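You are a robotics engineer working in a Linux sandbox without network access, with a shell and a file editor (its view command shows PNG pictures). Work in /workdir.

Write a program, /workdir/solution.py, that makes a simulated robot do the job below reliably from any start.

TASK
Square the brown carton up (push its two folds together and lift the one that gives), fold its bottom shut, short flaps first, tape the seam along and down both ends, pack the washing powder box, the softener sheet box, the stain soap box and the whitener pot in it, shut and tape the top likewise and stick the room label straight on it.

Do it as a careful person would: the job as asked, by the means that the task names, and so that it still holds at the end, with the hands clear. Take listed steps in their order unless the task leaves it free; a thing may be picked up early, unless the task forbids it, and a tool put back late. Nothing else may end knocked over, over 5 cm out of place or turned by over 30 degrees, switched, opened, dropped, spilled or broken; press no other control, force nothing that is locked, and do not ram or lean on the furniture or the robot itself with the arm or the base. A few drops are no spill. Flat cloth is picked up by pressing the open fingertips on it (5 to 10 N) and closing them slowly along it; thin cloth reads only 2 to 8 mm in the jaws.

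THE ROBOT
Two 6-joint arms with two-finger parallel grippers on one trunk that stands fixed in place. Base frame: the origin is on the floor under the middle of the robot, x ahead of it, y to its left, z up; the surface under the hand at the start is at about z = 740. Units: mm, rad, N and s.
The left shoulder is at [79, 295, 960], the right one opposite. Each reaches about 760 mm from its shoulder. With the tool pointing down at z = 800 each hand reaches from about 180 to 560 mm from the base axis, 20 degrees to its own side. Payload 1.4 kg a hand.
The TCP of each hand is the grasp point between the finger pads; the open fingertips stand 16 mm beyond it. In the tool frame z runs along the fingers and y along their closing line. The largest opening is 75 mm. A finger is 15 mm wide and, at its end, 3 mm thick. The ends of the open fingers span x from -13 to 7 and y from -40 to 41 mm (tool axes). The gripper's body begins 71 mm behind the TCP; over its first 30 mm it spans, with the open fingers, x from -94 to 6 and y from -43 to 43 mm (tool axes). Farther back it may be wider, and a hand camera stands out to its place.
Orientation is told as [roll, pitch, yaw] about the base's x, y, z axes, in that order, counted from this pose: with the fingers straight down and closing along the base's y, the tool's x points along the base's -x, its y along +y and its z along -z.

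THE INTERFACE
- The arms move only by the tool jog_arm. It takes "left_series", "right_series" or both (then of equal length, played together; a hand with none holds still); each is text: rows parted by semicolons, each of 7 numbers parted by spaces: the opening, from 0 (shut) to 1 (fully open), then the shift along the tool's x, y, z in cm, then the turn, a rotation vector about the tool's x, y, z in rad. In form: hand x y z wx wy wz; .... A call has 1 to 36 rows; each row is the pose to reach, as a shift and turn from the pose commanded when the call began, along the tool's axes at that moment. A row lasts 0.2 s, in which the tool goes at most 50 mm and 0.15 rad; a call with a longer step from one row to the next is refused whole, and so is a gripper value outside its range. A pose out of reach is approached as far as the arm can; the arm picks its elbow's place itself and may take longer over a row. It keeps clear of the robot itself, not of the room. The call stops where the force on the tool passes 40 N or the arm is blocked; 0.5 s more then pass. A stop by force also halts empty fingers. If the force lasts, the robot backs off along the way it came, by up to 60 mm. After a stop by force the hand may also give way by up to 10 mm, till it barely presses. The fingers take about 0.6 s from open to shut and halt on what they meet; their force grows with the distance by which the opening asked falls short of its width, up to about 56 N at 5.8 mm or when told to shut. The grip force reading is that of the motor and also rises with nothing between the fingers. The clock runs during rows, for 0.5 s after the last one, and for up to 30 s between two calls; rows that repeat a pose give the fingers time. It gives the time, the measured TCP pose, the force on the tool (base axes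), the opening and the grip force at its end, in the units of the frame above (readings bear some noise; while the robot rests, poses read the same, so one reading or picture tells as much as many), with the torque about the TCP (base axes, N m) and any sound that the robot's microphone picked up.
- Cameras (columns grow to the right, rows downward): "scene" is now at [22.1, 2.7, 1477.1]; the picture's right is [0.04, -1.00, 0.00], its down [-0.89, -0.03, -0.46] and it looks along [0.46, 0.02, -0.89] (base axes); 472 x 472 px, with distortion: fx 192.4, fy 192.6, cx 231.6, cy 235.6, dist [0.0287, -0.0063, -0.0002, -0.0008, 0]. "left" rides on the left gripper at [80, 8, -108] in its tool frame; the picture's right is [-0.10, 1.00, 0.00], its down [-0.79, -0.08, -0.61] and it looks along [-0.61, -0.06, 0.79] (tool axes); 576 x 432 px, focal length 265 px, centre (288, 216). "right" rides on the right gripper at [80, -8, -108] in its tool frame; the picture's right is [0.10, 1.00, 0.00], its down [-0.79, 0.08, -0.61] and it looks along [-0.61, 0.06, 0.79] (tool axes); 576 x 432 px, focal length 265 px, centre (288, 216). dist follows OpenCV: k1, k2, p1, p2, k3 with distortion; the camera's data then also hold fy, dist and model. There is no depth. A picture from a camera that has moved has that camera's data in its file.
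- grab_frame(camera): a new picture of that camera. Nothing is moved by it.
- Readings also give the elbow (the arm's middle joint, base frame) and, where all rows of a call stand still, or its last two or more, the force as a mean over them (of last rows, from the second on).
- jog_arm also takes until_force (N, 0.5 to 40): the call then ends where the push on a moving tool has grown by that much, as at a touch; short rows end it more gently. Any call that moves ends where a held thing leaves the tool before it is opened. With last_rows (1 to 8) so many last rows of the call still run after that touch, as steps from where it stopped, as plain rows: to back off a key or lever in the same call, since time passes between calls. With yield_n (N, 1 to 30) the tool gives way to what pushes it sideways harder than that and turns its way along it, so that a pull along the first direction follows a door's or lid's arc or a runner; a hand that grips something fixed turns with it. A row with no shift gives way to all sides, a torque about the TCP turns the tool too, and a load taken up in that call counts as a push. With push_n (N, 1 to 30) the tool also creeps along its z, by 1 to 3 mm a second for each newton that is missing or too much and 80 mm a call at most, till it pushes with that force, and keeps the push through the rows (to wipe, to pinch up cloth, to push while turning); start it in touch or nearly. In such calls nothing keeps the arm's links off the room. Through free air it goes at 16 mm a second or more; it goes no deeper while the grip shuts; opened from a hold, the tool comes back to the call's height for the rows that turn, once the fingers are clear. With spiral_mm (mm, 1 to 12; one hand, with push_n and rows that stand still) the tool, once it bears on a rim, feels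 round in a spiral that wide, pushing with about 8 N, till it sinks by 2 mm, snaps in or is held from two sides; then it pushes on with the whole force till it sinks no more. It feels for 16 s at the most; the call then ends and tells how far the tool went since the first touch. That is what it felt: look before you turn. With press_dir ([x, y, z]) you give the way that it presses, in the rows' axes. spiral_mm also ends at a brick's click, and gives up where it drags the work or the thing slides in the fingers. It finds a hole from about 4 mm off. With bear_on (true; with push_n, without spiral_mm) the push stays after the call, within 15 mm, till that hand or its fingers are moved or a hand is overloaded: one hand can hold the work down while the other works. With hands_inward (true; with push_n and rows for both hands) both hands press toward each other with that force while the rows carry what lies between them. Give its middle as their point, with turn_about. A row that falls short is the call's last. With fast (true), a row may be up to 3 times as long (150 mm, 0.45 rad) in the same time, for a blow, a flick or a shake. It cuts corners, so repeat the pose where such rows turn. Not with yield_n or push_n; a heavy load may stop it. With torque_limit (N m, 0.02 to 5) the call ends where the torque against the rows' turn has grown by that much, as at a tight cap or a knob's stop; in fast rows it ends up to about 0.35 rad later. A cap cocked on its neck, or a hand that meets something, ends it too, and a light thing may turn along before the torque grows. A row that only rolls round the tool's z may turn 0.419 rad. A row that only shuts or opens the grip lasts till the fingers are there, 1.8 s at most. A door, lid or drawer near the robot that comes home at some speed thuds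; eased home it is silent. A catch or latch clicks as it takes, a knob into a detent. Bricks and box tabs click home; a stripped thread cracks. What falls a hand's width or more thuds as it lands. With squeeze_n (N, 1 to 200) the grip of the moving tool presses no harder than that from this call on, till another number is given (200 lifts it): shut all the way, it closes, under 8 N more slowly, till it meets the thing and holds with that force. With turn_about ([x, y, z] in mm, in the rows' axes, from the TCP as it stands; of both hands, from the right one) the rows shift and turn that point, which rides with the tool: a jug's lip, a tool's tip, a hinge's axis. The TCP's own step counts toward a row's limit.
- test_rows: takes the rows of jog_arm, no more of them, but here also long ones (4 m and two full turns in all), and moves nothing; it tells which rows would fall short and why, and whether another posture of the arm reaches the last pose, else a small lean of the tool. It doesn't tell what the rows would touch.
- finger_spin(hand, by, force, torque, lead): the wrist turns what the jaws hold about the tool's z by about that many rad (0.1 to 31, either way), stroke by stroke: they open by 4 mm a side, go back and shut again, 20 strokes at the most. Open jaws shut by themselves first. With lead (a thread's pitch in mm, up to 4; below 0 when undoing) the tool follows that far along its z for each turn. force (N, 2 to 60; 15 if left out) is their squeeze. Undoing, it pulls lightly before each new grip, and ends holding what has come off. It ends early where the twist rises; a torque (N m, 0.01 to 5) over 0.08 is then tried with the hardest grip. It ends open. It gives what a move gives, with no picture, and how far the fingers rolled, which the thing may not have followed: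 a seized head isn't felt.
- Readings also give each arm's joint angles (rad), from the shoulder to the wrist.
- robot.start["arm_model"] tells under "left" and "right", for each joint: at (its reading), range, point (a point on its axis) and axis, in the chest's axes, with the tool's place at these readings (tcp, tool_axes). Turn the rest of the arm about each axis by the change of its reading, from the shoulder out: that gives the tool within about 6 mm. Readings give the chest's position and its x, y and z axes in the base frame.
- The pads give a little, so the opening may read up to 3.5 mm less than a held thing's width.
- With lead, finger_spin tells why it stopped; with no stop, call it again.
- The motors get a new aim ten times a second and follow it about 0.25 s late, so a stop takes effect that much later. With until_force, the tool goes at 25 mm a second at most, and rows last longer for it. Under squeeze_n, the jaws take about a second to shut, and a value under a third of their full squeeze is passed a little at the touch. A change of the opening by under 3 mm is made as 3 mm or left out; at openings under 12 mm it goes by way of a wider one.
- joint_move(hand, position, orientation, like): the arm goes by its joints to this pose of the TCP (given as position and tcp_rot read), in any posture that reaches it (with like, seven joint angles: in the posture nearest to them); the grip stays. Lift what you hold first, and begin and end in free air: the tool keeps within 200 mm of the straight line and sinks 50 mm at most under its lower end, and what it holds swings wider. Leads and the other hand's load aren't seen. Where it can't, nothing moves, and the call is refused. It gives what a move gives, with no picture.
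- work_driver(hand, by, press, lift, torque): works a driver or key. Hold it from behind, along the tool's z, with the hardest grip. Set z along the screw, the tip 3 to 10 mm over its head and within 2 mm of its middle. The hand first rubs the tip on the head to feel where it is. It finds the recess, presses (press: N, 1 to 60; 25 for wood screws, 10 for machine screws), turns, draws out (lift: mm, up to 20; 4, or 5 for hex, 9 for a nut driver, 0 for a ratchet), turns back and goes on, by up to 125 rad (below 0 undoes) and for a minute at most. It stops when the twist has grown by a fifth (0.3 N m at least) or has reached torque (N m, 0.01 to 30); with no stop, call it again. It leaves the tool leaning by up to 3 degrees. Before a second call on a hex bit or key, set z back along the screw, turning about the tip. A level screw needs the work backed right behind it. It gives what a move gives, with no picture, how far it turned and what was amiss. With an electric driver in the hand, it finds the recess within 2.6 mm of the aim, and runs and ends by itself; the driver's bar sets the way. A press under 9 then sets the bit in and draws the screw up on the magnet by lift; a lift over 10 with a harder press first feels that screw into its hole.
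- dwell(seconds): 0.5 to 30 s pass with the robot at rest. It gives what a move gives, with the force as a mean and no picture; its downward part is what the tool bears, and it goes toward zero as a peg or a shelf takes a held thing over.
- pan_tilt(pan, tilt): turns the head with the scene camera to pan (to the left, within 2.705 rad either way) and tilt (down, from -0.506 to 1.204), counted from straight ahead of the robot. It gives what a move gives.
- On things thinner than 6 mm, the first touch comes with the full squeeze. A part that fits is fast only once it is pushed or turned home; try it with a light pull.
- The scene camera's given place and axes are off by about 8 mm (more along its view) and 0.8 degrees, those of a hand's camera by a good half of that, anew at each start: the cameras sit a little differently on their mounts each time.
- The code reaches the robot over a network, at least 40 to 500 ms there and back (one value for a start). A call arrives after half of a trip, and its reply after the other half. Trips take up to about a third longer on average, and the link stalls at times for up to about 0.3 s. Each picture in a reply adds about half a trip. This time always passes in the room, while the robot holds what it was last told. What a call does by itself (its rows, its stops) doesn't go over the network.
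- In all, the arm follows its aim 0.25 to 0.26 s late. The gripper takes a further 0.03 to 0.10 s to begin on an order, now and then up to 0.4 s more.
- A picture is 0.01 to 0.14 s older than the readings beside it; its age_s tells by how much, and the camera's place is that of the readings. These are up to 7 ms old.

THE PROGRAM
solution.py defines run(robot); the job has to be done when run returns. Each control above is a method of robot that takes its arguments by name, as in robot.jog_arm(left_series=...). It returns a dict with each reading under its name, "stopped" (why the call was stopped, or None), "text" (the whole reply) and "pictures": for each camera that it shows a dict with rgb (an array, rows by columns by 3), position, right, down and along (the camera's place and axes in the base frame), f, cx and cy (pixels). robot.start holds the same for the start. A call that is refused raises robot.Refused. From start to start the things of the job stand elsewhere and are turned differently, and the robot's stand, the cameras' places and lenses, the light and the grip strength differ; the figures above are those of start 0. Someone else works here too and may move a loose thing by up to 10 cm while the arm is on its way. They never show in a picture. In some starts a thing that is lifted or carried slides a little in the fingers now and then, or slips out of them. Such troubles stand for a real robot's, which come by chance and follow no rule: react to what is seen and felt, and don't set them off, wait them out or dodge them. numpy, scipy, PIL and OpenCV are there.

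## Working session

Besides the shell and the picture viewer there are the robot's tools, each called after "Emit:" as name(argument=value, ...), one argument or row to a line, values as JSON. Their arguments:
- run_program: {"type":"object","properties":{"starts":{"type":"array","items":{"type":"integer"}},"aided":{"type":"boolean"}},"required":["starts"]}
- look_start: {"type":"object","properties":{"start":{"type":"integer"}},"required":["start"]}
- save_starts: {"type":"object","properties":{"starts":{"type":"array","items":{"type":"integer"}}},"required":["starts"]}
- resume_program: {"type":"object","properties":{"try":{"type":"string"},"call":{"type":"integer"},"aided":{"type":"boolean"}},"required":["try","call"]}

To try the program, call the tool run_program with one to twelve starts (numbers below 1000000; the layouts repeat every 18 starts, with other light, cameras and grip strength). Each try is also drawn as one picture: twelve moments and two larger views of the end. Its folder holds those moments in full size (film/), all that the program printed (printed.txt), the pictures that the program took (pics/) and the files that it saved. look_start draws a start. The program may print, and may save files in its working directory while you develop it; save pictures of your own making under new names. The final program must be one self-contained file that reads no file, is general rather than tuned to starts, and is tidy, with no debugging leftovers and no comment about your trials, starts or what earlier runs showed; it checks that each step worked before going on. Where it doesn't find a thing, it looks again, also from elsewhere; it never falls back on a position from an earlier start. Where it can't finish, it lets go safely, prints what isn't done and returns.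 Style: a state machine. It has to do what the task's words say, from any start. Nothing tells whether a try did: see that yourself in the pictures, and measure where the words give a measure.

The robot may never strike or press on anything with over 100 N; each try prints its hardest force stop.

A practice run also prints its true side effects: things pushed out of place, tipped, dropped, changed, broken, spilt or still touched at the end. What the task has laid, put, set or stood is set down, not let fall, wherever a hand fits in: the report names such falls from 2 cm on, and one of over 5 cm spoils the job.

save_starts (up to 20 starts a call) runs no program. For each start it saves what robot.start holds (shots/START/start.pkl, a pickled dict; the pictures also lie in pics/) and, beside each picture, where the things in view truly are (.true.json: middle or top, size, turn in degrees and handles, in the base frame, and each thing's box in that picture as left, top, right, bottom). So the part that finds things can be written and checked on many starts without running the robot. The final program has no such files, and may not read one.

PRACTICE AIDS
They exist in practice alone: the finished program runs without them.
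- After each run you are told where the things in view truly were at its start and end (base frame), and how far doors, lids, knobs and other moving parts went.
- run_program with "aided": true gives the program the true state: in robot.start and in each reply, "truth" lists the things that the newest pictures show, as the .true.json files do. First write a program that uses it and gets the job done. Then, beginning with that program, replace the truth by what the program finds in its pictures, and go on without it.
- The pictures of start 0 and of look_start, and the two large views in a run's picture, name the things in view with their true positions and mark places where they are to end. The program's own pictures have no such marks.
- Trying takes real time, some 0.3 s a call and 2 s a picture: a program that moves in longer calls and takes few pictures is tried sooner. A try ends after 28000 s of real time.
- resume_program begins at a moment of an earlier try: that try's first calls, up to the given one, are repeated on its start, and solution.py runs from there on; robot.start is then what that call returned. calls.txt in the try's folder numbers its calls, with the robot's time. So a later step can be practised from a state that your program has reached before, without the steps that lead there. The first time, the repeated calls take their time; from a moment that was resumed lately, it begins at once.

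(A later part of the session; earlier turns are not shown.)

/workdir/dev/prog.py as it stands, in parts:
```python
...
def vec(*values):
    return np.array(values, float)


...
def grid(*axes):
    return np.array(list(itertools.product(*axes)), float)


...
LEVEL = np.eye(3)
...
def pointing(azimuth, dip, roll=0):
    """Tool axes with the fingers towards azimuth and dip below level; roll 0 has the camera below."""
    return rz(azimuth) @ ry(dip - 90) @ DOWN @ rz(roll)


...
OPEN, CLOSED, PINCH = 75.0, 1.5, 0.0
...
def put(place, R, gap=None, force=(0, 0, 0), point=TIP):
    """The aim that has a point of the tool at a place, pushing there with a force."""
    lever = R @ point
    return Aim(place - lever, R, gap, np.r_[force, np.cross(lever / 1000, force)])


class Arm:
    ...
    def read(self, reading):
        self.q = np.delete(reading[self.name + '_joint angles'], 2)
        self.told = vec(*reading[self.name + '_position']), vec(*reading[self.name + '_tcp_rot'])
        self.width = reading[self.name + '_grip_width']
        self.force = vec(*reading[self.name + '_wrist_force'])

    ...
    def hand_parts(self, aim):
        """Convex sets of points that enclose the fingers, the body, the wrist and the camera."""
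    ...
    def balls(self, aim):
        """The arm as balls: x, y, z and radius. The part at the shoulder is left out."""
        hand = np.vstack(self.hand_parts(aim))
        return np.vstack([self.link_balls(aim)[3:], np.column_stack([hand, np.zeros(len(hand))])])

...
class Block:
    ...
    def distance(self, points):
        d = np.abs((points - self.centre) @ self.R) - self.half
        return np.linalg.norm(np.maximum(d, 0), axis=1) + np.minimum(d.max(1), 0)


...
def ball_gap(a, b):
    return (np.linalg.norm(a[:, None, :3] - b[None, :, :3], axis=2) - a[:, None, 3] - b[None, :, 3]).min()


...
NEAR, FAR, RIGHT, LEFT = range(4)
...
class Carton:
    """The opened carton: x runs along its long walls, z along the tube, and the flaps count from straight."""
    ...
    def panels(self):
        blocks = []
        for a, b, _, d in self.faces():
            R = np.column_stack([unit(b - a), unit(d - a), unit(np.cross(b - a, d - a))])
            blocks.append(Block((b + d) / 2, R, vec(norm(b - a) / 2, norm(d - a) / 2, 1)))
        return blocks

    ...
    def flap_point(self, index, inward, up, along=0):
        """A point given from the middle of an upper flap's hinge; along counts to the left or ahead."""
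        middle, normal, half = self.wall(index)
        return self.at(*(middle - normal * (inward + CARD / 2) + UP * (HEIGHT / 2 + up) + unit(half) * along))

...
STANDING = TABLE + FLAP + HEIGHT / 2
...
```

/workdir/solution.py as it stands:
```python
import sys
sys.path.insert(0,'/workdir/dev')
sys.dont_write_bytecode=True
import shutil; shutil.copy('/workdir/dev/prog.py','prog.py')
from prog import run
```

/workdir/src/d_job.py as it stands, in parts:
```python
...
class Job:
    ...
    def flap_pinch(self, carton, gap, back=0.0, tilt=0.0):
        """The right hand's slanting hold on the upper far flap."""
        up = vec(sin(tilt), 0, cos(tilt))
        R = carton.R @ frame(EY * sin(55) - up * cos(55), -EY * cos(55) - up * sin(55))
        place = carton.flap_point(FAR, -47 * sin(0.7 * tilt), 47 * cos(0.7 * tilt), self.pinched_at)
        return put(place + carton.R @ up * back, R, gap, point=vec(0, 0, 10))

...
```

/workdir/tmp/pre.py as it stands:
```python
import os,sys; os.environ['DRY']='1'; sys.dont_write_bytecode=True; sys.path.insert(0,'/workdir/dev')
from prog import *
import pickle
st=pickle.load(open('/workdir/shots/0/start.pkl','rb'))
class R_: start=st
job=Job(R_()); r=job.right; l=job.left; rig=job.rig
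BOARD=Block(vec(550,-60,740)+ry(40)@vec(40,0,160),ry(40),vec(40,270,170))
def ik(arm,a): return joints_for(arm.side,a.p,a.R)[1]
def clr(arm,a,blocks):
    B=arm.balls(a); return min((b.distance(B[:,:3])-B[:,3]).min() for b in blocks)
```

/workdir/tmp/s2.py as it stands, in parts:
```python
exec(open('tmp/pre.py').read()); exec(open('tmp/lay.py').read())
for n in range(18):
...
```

View /workdir/tmp/m.png

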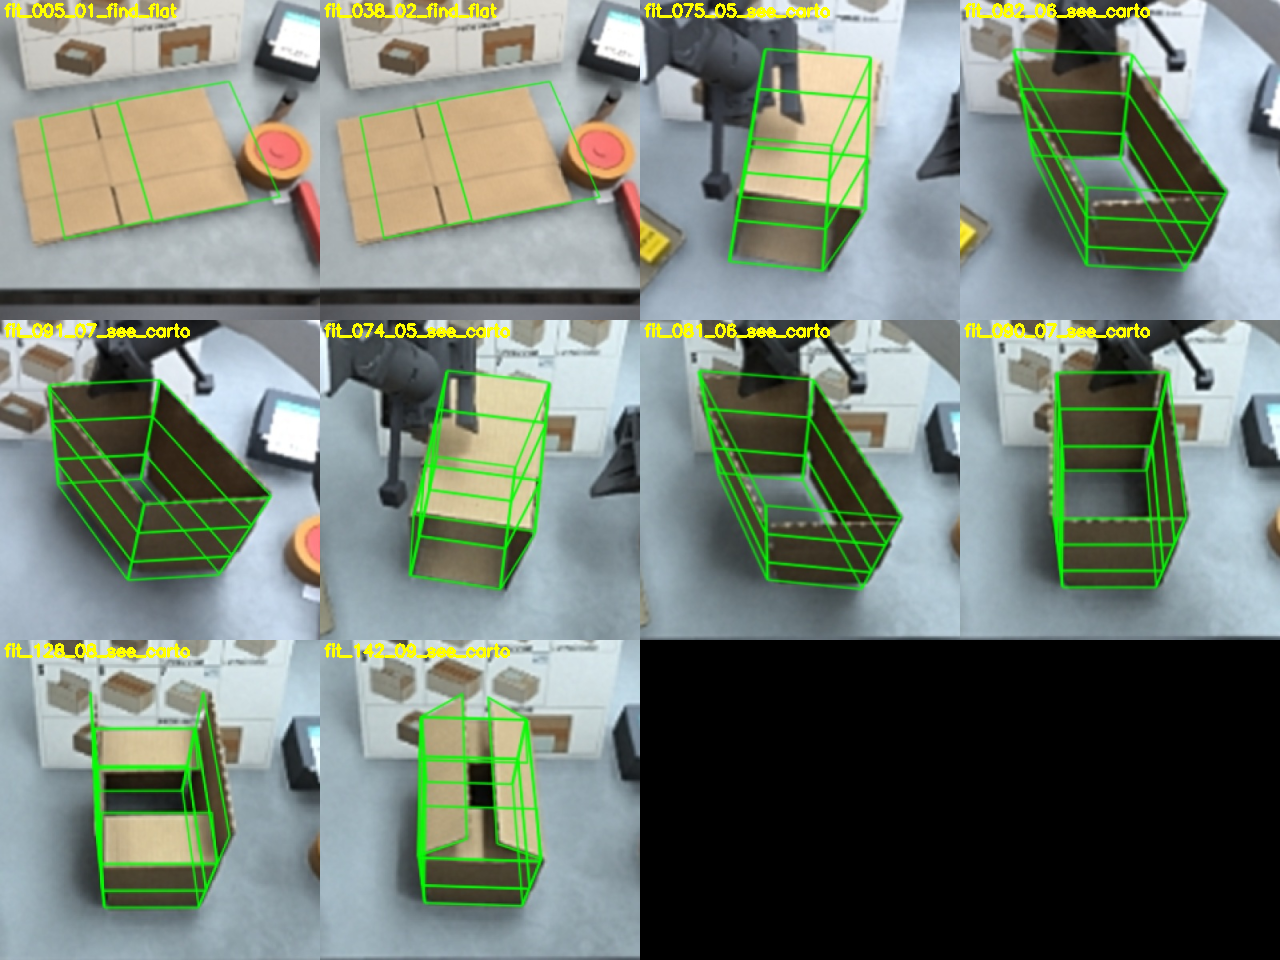

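```bash
cd /workdir && for n in 057 067 069 072 073; do echo "#### $n"; cat runs/${n}_start0/solution.py | cut -c1-260; done; grep -n -A22 "^def turn\|^def c3" dev/st.py | cut -c1-240 | head -60
```

```text
#### 057
import sys; sys.path.insert(0,'/workdir/dev')
from col import *
from gun import *
def sides(c,psi,out=0,f=0,z=10,**k):
    return dict(k,**{h:(*load(h,tip(c+rz(psi)@V(0,s*(78+out),z),aim(-90+psi if s>0 else 70,45,0)),rz(psi)@V(0,-s*f,0)),1 if s>0 else .02) for h,s in SIDE.items()})
def run(robot):
    b=Bot(robot,res=(56,151)); Z=V(0,0,1)
    c,psi=box(b,(378,-33,863,29)); print(c,psi); g=V(420,-40,863); gp=-12
    b.path([sides(c,psi,40,z=60),sides(c,psi,25),sides(c,psi,0,n=3),sides(c,psi,0,6,n=2)],hold=1); b.carton()
    b.path([sides(c+(g-c)*t,psi+(gp-psi)*t,0,6,n=2) for t in np.linspace(0,1,6)[1:]],hold=2); b.carton()
    b.path([sides(g,gp,0,n=2),sides(g,gp,40,n=2),sides(g,gp,80,z=110)]); b.carton()
    c,psi=box(b,(*g,gp)); print(c,psi); b.obs=panels(c,rz(psi),(90,90,52,52))
    b.path([dict(right=(V(330,-280,930),ori(0,0,60),.02))])
    swing(b,V(302,-385,769),-17,55)
    b.path([dict(right=(V(330,-230,930),ori(0,0,0),1))]); b.pic('scene')
    gc,yaw=gunpose(b,(310,-430,38))
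    G=grip(15,ug=-55,flip=-1); P=(gc+rz(yaw)@G[0],rz(yaw)@G[1])
    b.jm('right',P[0]+140*Z,P[1])
    b.path([dict(right=(*P,1),step=25)],hold=1); b.settle(right=P)
    b.path([dict(right=(None,None,0))],hold=3); b.show(hands=['right']); b.gun=G; b.strict=False
    b.path([dict(right=(P[0]+170*Z,P[1]),step=10)],hold=2); b.show(hands=['right'])
    def H(x,y,z,be): return gload(hand(c+rz(psi)@V(x,y,52+z),gunR(psi,be),G),G,W=4)
    b.path(jline('right',b.cmd['right'],H(60,-170,60,70),lift=60),hold=2); b.show(hands=['right']); gunpose(b,(0,0,0))
    def L(y,z,f=0): return dict(left=(*tip(c+rz(psi)@V(-20,y,52+z),aim(-70+psi,8,0),(7,0,16)),.02,V(0,0,-f)))
    b.path([{'left':L(-28,75)['left'][:3]}]); b.obs=()
    say=lambda E:(print(*E,end=''),b.carton())
    b.servo([L(-28,50),L(-28,30,5),L(-28,12,8),L(-28,2,10)],rep=2,say=say); b.show(); b.pic('left'); b.pic('scene')
#### 067
import sys; sys.path.insert(0,'/workdir/dev')
from col import *
from gun import *
def run(robot):
    b=Bot(robot,res=(59,187)); Z=V(0,0,1)
    p,R=b.cmd['left']; b.path([dict(left=(p+V(0,20,70),R)),dict(left=(p+V(-30,150,110),R,.8))])
    G=grip(15,ug=-50,flip=-1)
    c,psi=V(422,-37,863),-5; b.obs=panels(c,rz(psi),(90,90,52,52))
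    def H(x,y,z,be): return gload(hand(c+rz(psi)@V(x,y,52+z),gunR(psi,be),G),G,W=4)
    for k in range(1):
        gc,yaw=V(357,-579,769),66; P=(gc+rz(yaw)@G[0],rz(yaw)@G[1])
        b.jm('right',P[0]+90*Z,P[1])
        b.pic('right')
        if b.T('red tape gun') and not DRY: gc,yaw=gunpose(b); P=(gc+rz(yaw)@G[0],rz(yaw)@G[1])
        b.path([dict(right=(None,None,1),n=3),dict(right=(*P,1),step=25)],hold=1); b.settle(right=P)
        b.path([dict(right=(None,None,0))],hold=3); b.show(hands=['right']); b.gun=G
        b.path([dict(right=(P[0]+V(0,60,110),P[1]),step=20)],hold=2)
        if b.last['right_grip_width']>10 or DRY:
            b.path(jline('right',b.cmd['right'],H(130,-40,70,70),lift=30),hold=2); b.show(hands=['right'])
        if b.last['right_grip_width']>10 or DRY: break
        b.pic('scene'); return
    def L(z,w,f=0): return dict(left=(*tip(c+rz(psi)@V(-70,0,52+z),aim(psi,62,0)),w/75,V(0,0,-f)))
    b.path([{'left':(*tip(c+rz(psi)@V(-70,130,140),aim(psi,55,0)),.8)},{'left':L(70,60)['left'][:3]}]); b.carton(); b.obs=()
    say=lambda E:(print(*E,end=''),b.carton())
    b.servo([L(45,60),L(30,56,4),L(15,44,9),L(0,38,15)],rep=1,say=say); b.show(); b.pic('right'); b.pic('scene')
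    print(b.T('red tape gun')); c1,R1=truegun(b,G); print(c1+R1@ROLL,roller(b.pose('right'),G))
#### 069
import sys; sys.path.insert(0,'/workdir/dev')
from col import *
from gun import *
def run(robot):
    b=Bot(robot,res=(68,226)); Z=V(0,0,1)
    G=grip(15,ug=-50,flip=-1); b.gun=G
    c,psi=V(400,-39,863),-4
    p,R=b.pose('left'); b.path([dict(left=(p,R),n=4),dict(left=(p+V(-10,0,30),R),n=4)]); b.carton()
    P=view('left',c+V(-120,270,120),c+V(-110,0,40))
    b.path([dict(left=(p+V(-20,140,40),R))]); b.carton(); b.obs=panels(c,rz(psi),(90,90,90,90))
    b.path(jline('left',b.cmd['left'],P)); b.pic('left'); b.pic('right'); b.obs=()
    g=GS(b,c,psi,G)
    g.go([(15,0,12,68,0,-6),(0,0,12,62,0,-6),(-25,0,12,55,0,-6),(-50,0,12,50,0,-6),(-75,0,12,45,0,-6),(-100,0,12,45,0,-6),(-112,0,12,45,0,-5),(-122,0,8,45,2,-3),(-126,0,-3,45,3,0),(-126,0,-18,45,3,0),(-126,0,-33,45,3,0),(-126,0,-48,45,3,0),(-126,0,-60,45,3,0)]
    b.pic('scene')
#### 072
import sys; sys.path.insert(0,'/workdir/dev')
from col import *
from gun import *
def run(robot):
    b=Bot(robot,res=(69,240)); Z=V(0,0,1)
    G=grip(15,ug=-50,flip=-1); b.gun=G
    c,psi=V(395,-37,863),-3
    def L(z,f=0): return dict(left=(*tip(c+rz(psi)@V(70,0,52+z),aim(-75,50,0)),.02,V(0,0,-f)))
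    b.obs=panels(c,rz(psi),(90,90,90,90)); b.path(jline('left',b.cmd['left'],L(60)['left'][:3])); b.obs=()
    b.servo([L(15),L(0,15)]); b.show()
    b.pic('right'); g=GS(b,c,psi,G); g.at(-112,0,12,45,0,-5); print(g.off)
    g.go([(-105,0,12,38,0,-9),(-114,0,12,35,0,-9),(-120,0,10,35,1,-6),(-126,0,-10,35,6,0),(-126,0,-15,35,11,0),(-126,0,-30,35,11,0),(-126,0,-45,35,11,0),(-126,0,-60,35,11,0),(-126,0,-35,35,11,0),(-126,0,-10,35,11,0),(-140,0,-10,40),(-140,0,40,55),(-80,0,40,70)
    b.pic('scene'); b.pic('left')
    b.path([{'left':L(60)['left'][:3]},{'left':(L(60)['left'][0]+V(0,200,30),None)}])
    g.skew=-8
    g.go([(-40,0,40,85),(-10,0,40,100),(0,0,25,100),(0,0,12,100,0,-7),(-25,0,12,100,0,-7),(-50,0,12,100,0,-7),(-50,0,12,112,0,-7),(-25,0,12,112,0,-7),(-50,0,12,112,0,-7),(-75,0,12,112,0,-7),(-75,0,12,124,0,-7),(-50,0,12,124,0,-7),(-75,0,12,124,0,-7),(-100,0,12
    b.pic('scene')
#### 073
import sys; sys.path.insert(0,'/workdir/dev')
from col import *
from gun import *
def run(robot):
    b=Bot(robot,res=(72,277)); Z=V(0,0,1)
    G=grip(15,ug=-50,flip=-1); b.gun=G
    c,psi=V(423,-33,863),-2; b.obs=panels(c,rz(psi),(90,90,90,90))
    gc,yaw=V(330,-480,769),55; P=(gc+rz(yaw)@G[0],rz(yaw)@G[1])
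    b.path([dict(right=gload(hand(c+V(-40,-20,120),gunR(-10,75),G),G,W=4))])
    b.path(jline('right',b.cmd['right'],gload((P[0]+V(0,40,110),P[1]),G,W=4),lift=30),hold=1)
    b.path([dict(right=gload((P[0]+30*Z,P[1]),G,W=4)),dict(right=P,step=8)],hold=2); b.show(hands=['right']); b.gun=None
    b.path([dict(right=(None,None,1),n=4),dict(right=(P[0]+120*Z,P[1]))]); b.pic('scene')
    W=c3(c+90*Z,psi,-42,70,kap=42)
    for h in SIDE: b.path(jline(h,b.cmd[h],W[h]))
    turn(b,V(423,-33,860),psi,(400,-10),853.7,55); b.pic('scene')
    b.obs=panels(V(397,-10,854),ry(90),(90,90,90,90))
    turn(b,V(400,-10,853.7),0,(400,-10),795,25); b.pic('scene')
126:def c3(c,psi=0,p=0,out=0,f=0,half=78,kap=30,**k):
127-    w=cw(c,psi,p,out,f,half,kap,1,**k); w['right']=(*w['right'][:2],.02); return w
128:def turn(b,c,psi,goal,z1,lift,f=9,kap=42,p0=-62):
129-    Z=V(0,0,1); G=V(*goal,0); top=c[2]+lift
130-    def w(c,psi=0,t=0,out=0,f=0,**k): return c3(c,psi,p0+t,out,f,kap=kap,**k)
131-    b.path([w(c+90*Z,psi,20,70),w(c,psi,0,30)],hold=1); b.obs=()
132-    b.path([w(c,psi,0,0,n=3),w(c,psi,0,0,f,n=3)],hold=2); b.show(); b.carton()
133-    b.path([w(G+top*Z,0,0,0,f,n=6)],hold=1); b.carton()
134-    for T in ((8,16,24,32,40,48),(56,64,72,80,90)): b.path([w(G+top*Z,0,t,0,f,n=2) for t in T],hold=1); b.carton()
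135-    b.show()
136-    b.path([w(G+(z1-8)*Z,0,90,0,f,step=12)],hold=2); b.show(); b.carton()
137-    b.path([w(G+z1*Z,0,90,0,0,n=4),w(G+(z1+10)*Z,0,90,40,n=3),w(G+(z1+80)*Z,0,60,70)],hold=1); b.carton()
```

```bash
cd /workdir && cat > tmp/s3.py <<'E'
exec(open('tmp/pre.py').read())
res=[]
for az,dip,roll in grid((-90,-70,-50,-30,-10),(52,60,68,76),(-30,0,30,60)):
    m=[];g=[];cl=[]
    for cx,cy in ((380,-35),(400,-70),(365,0)):
        tube=Carton(vec(cx,cy,STANDING+35),LEVEL,60)
        for c,inw,up in ((60,55,110),(60,55,22),(60,9,22),(90,9,22),(120,9,22),(153,9,22),(88,49,110)):
            b=replace(tube,corner=c); a=put(b.flap_point(LEFT,inw,up,-60),pointing(az,dip,roll),CLOSED)
            m.append(ik(l,a)); g.append(ball_gap(l.balls(a),r.balls(job.flap_pinch(b,0,0,8))))
            P=np.vstack(l.hand_parts(a)[2:]); cl.append(min(k.distance(P).min() for k in b.panels()))
    res.append((min(min(m)*200,min(g),min(cl)*4),az,dip,roll,round(min(m),2),int(min(g)),int(min(cl))))
for x in sorted(res,reverse=True)[:14]: print(x[1:])
E
python tmp/s3.py
```

```text
(np.float64(-70.0), np.float64(52.0), np.float64(60.0), np.float64(0.37), 48, 14)
(np.float64(-10.0), np.float64(52.0), np.float64(-30.0), np.float64(0.32), 45, 13)
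(np.float64(-30.0), np.float64(52.0), np.float64(-30.0), np.float64(0.51), 41, 15)
(np.float64(-90.0), np.float64(52.0), np.float64(30.0), np.float64(0.32), 38, 15)
(np.float64(-50.0), np.float64(52.0), np.float64(-30.0), np.float64(0.55), 33, 12)
(np.float64(-70.0), np.float64(52.0), np.float64(0.0), np.float64(0.45), 32, 11)
(np.float64(-70.0), np.float64(60.0), np.float64(60.0), np.float64(0.32), 31, 16)
(np.float64(-70.0), np.float64(52.0), np.float64(30.0), np.float64(0.51), 30, 12)
(np.float64(-50.0), np.float64(52.0), np.float64(60.0), np.float64(0.62), 27, 13)
(np.float64(-50.0), np.float64(52.0), np.float64(30.0), np.float64(0.55), 26, 8)
(np.float64(-30.0), np.float64(60.0), np.float64(-30.0), np.float64(0.2), 25, 17)
(np.float64(-50.0), np.float64(52.0), np.float64(0.0), np.float64(0.53), 24, 11)
(np.float64(-90.0), np.float64(52.0), np.float64(0.0), np.float64(0.2), 21, 13)
(np.float64(-50.0), np.float64(60.0), np.float64(-30.0), np.float64(0.19), 17, 15)
```

```bash
cd /workdir && wc src/*.py && cat src/a_core.py
```

```text
  290  1453 10428 src/a_core.py
  309  1786 13996 src/b_see.py
  202  1121 10223 src/c_rig.py
  421  2757 23435 src/d_job.py
    6    13   101 src/z_run.py
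 1228  7130 58183 total
"""Square, fold, tape, pack, shut, tape and label a carton with two arms.

Lengths are in mm, forces in N, joint angles in rad and all other angles in degrees.
"""
import copy
import itertools
from collections import Counter
from dataclasses import dataclass, field, replace

import cv2
import numpy as np
from scipy.ndimage import gaussian_filter1d, map_coordinates


class Trouble(Exception):
    """A step did not do what it should."""


# ---------------------------------------------------------------- geometry

def vec(*values):
    return np.array(values, float)


def unit(v):
    return np.asarray(v, float) / np.linalg.norm(v)


def norm(v):
    return float(np.linalg.norm(v))


def ramp(value, start, end):
    """0 up to start, 1 from end on, linear between."""
    return min(1.0, max(0.0, (value - start) / (end - start)))


def wrap(degrees, period=360):
    return (degrees + period / 2) % period - period / 2


def cos(degrees):
    return np.cos(np.radians(degrees))


def sin(degrees):
    return np.sin(np.radians(degrees))


def heading(v):
    return float(np.degrees(np.arctan2(v[1], v[0])))


def rx(a):
    c, s = cos(a), sin(a)
    return np.array([[1, 0, 0], [0, c, -s], [0, s, c]])


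def ry(a):
    c, s = cos(a), sin(a)
    return np.array([[c, 0, s], [0, 1, 0], [-s, 0, c]])


def rz(a):
    c, s = cos(a), sin(a)
    return np.array([[c, -s, 0], [s, c, 0], [0, 0, 1]])


def from_rotvec(w):
    return cv2.Rodrigues(np.asarray(w, float))[0]


def to_rotvec(R):
    return cv2.Rodrigues(np.ascontiguousarray(R))[0].ravel()


def frame(z, x):
    """Axes with the given z and an x as near to the given one as can be."""
    z = unit(z)
    x = unit(x - z * (x @ z))
    return np.column_stack([x, np.cross(z, x), z])


def grid(*axes):
    return np.array(list(itertools.product(*axes)), float)


EX, EY, UP = np.eye(3)
LEVEL = np.eye(3)
DOWN = np.diag([-1.0, 1.0, -1.0])
TABLE = 740.0


def tool(roll=0, pitch=0, yaw=0):
    return rz(yaw) @ ry(pitch) @ rx(roll) @ DOWN


def pointing(azimuth, dip, roll=0):
    """Tool axes with the fingers towards azimuth and dip below level; roll 0 has the camera below."""
    return rz(azimuth) @ ry(dip - 90) @ DOWN @ rz(roll)


# ---------------------------------------------------------------- arms

JOINT_LOW = vec(-2.58, -1.535, 0.035, -1.535, 0.035, -2.059)
JOINT_HIGH = vec(3.019, 2.059, 3.054, 1.535, 3.106, 2.059)
STIFFNESS = vec(80, 80, 80, 11, 11, 11)
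FRICTION = vec(7, 17, 18, 18, 17, 19) / 1000
PLAY = vec(3, 1, 0, 0, 2, 2.7) / 1000
UPPER_ARM, FOREARM, FOREARM_RISE, WRIST_DROP = 264, 245, 60, 74
WRIST_TO_TCP = vec(44, 0, 166.3)
TIP = vec(0, 0, 16)
OPEN, CLOSED, PINCH = 75.0, 1.5, 0.0


def finger(gap, side=1):
    """The end of one finger's pad in the tool frame."""
    return vec(0, side * gap / 2, 16)


def chain(side, q):
    """The joints' places and axes, the TCP and the tool's axes at joint angles q."""
    a = np.degrees(q)
    swing = rz(-side * a[0])
    base = vec(60, 300 * side, 960)
    shoulder = base + 20 * swing[:, 0]
    elbow = shoulder + swing @ ry(a[1]) @ vec(0, 0, UPPER_ARM)
    fore = elbow + swing @ ry(a[1] + a[2] - 90) @ vec(FOREARM, 0, FOREARM_RISE)
    link = swing @ ry(a[1] + a[2] + a[3] - 180)
    wrist = fore - WRIST_DROP * link[:, 2]
    hand = link @ rx(side * (a[4] - 90))
    R = hand @ rz(side * a[5]) @ DOWN
    places = np.array([base, shoulder, elbow, fore, wrist, wrist])
    axes = np.array([-side * UP, swing[:, 1], swing[:, 1], swing[:, 1], side * link[:, 0], side * hand[:, 2]])
    return places, axes, wrist + R @ WRIST_TO_TCP, R


def joints_for(side, p, R):
    """Joint angles for a tool pose, and how far they stay from their limits."""
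    wrist = p - R @ WRIST_TO_TCP - vec(60, 300 * side, 960)
    swing = heading(wrist)
    local = rz(-swing) @ R
    tilt = np.arcsin(np.clip(local[1, 2], -1, 1))
    pitch = np.arctan2(-local[0, 2], -local[2, 2])
    rest = (ry(np.degrees(pitch)) @ rx(np.degrees(tilt))).T @ local @ DOWN
    out = np.hypot(wrist[0], wrist[1]) - 20 + WRIST_DROP * np.sin(pitch)
    up = wrist[2] + WRIST_DROP * np.cos(pitch)
    span, lower = np.hypot(out, up), np.hypot(FOREARM, FOREARM_RISE)
    bend = np.arccos(np.clip((span ** 2 - UPPER_ARM ** 2 - lower ** 2) / (2 * UPPER_ARM * lower), -1, 1))
    shoulder = np.arctan2(out, up) - np.arctan2(lower * np.sin(bend), UPPER_ARM + lower * np.cos(bend))
    elbow = bend - np.arctan2(FOREARM, FOREARM_RISE)
    q = vec(-side * np.radians(swing), shoulder, elbow + np.pi / 2, pitch - shoulder - elbow + np.pi / 2,
            side * tilt + np.pi / 2, side * np.arctan2(rest[1, 0], rest[0, 0]))
    return q, min((q - JOINT_LOW).min(), (JOINT_HIGH - q).min(), (UPPER_ARM + lower - span) / 60)


@dataclass
class Aim:
    """A pose of the TCP, an opening (None keeps it) and the force and torque that the hand exerts."""
    p: np.ndarray
    R: np.ndarray
    gap: float = None
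    load: np.ndarray = field(default_factory=lambda: np.zeros(6))

    def at(self, point):
        return self.p + self.R @ point

    def shifted(self, by, **changes):
        return replace(self, p=self.p + by, **changes)

    def slack(self, **changes):
        return replace(self, load=np.zeros(6), **changes)

    def towards(self, other, t):
        R = self.R @ from_rotvec(to_rotvec(self.R.T @ other.R) * t)
        return Aim(self.p + (other.p - self.p) * t, R, other.gap, self.load + (other.load - self.load) * t)


def put(place, R, gap=None, force=(0, 0, 0), point=TIP):
    """The aim that has a point of the tool at a place, pushing there with a force."""
    lever = R @ point
    return Aim(place - lever, R, gap, np.r_[force, np.cross(lever / 1000, force)])


class Arm:
    """One arm: its calibration, and the commands that make its soft joints go where they should."""

    def __init__(self, name, side, reading):
        self.name, self.side = name, side
        self.offset, self.mount = np.zeros(6), np.zeros(6)
        self.friction = FRICTION.copy()
        self.way = np.zeros(6)
        self.weight, self.weight_at = 0.0, np.zeros(3)
        self.carried = np.zeros((0, 3))
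        self.read(reading)
        self.start_afresh(self.width)

    def read(self, reading):
        self.q = np.delete(reading[self.name + '_joint angles'], 2)
        self.told = vec(*reading[self.name + '_position']), vec(*reading[self.name + '_tcp_rot'])
        self.width = reading[self.name + '_grip_width']
        self.force = vec(*reading[self.name + '_wrist_force'])

    def start_afresh(self, gap):
        """Take the pose that is read as the one that is commanded."""
        self.sent = self.told[0], tool(*np.degrees(self.told[1]))
        self.aim = replace(self.now(), gap=gap)
        self.turned_at = self.q + self.offset

    def now(self):
        _, _, p, R = chain(self.side, self.q + self.offset - PLAY * self.way)
        return Aim(p, R, self.width)

    def command(self, aim):
        """The pose to ask for so that the hand truly gets to the aim, against load and friction."""
        q = joints_for(self.side, aim.p, aim.R)[0]
        places, axes, _, _ = chain(self.side, q)
        moments = (np.cross(aim.p - places, aim.load[:3]) / 1000 + aim.load[3:]
                   + np.cross(aim.at(self.weight_at) - places, self.weight * UP) / 1000)
        q = q + (axes * moments).sum(1) / STIFFNESS
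        gone = q - self.turned_at
        moved = (gone * self.way > 0) | (np.abs(gone) > 0.003)
        self.way = np.where(moved, np.sign(gone), self.way)
        self.turned_at = np.where(moved, q, self.turned_at)
        q = q - self.offset + (0.9 * self.friction + PLAY) * self.way
        return chain(self.side, np.clip(q, JOINT_LOW + 0.005, JOINT_HIGH - 0.005))[2:]

    def camera(self):
        return vec(80, 8 * self.side, -108)

    def hand_parts(self, aim):
        """Convex sets of points that enclose the fingers, the body, the wrist and the camera."""
        half = (self.width if aim.gap is None else aim.gap) / 2
        parts = [FINGER * (1, s, 1) + (0, s * half, 0) for s in (1, -1)]
        parts += [BODY, WRIST, CAMERA_BOX + self.camera()]
        if len(self.carried):
            parts.append(self.carried)
        return [aim.p + part @ aim.R.T for part in parts]

    def link_balls(self, aim):
        q = joints_for(self.side, aim.p, aim.R)[0]
        places = chain(self.side, q)[0]
        return np.vstack([np.column_stack([np.linspace(places[i], places[i + 1], 7), np.full(7, radius)])
                          for i, radius in ((1, 42), (2, 36), (3, 36))])

    def balls(self, aim):
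        """The arm as balls: x, y, z and radius. The part at the shoulder is left out."""
        hand = np.vstack(self.hand_parts(aim))
        return np.vstack([self.link_balls(aim)[3:], np.column_stack([hand, np.zeros(len(hand))])])

    def room(self, aim, blocks):
        """How freely the arm holds an aim: the least of its clearances and joint margins, in mm."""
        balls = self.balls(aim)
        gaps = [(block.distance(balls[:, :3]) - balls[:, 3]).min() for block in blocks]
        return min([150 * joints_for(self.side, aim.p, aim.R)[1]] + gaps)


FINGER = np.array([(x, y, z) for z in (16, 5, -12, -30, -55, -71) for k in [min(1, (16 - z) / 71)]
                   for x in (7, -3 - 27 * k, -13 - 52 * k) for y in (0, 3 + 22 * k)])
BODY = grid((-94, -44, 6), (-43, 0, 43), (-101, -86, -71))
WRIST = np.array([(-44 + 33 * cos(a), 33 * sin(a), z) for a in range(0, 360, 45) for z in (-120, -145, -170, -195)])
CAMERA_BOX = np.vstack([grid((-15, 15), (-15, 15), (-28, 0)) @ ry(-38).T, [(-25, 0, -10), (-50, 0, -17)]])


@dataclass
class Block:
    """A box that the arms keep away from."""
    centre: np.ndarray
    R: np.ndarray
    half: np.ndarray

    @staticmethod
    def between(low, high):
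        low, high = vec(*low), vec(*high)
        return Block((low + high) / 2, LEVEL, (high - low) / 2)

    def distance(self, points):
        d = np.abs((points - self.centre) @ self.R) - self.half
        return np.linalg.norm(np.maximum(d, 0), axis=1) + np.minimum(d.max(1), 0)


PLATFORM = Block.between((-300, -430, 600), (152, 430, 892))
MAST = Block.between((-85, -35, 890), (5, 35, 1600))
TABLE_TOP = Block.between((0, -900, 600), (1200, 900, TABLE))
LOW_THINGS = Block.between((0, -900, 600), (1200, 900, TABLE + 75))


def ball_gap(a, b):
    return (np.linalg.norm(a[:, None, :3] - b[None, :, :3], axis=2) - a[:, None, 3] - b[None, :, 3]).min()
```

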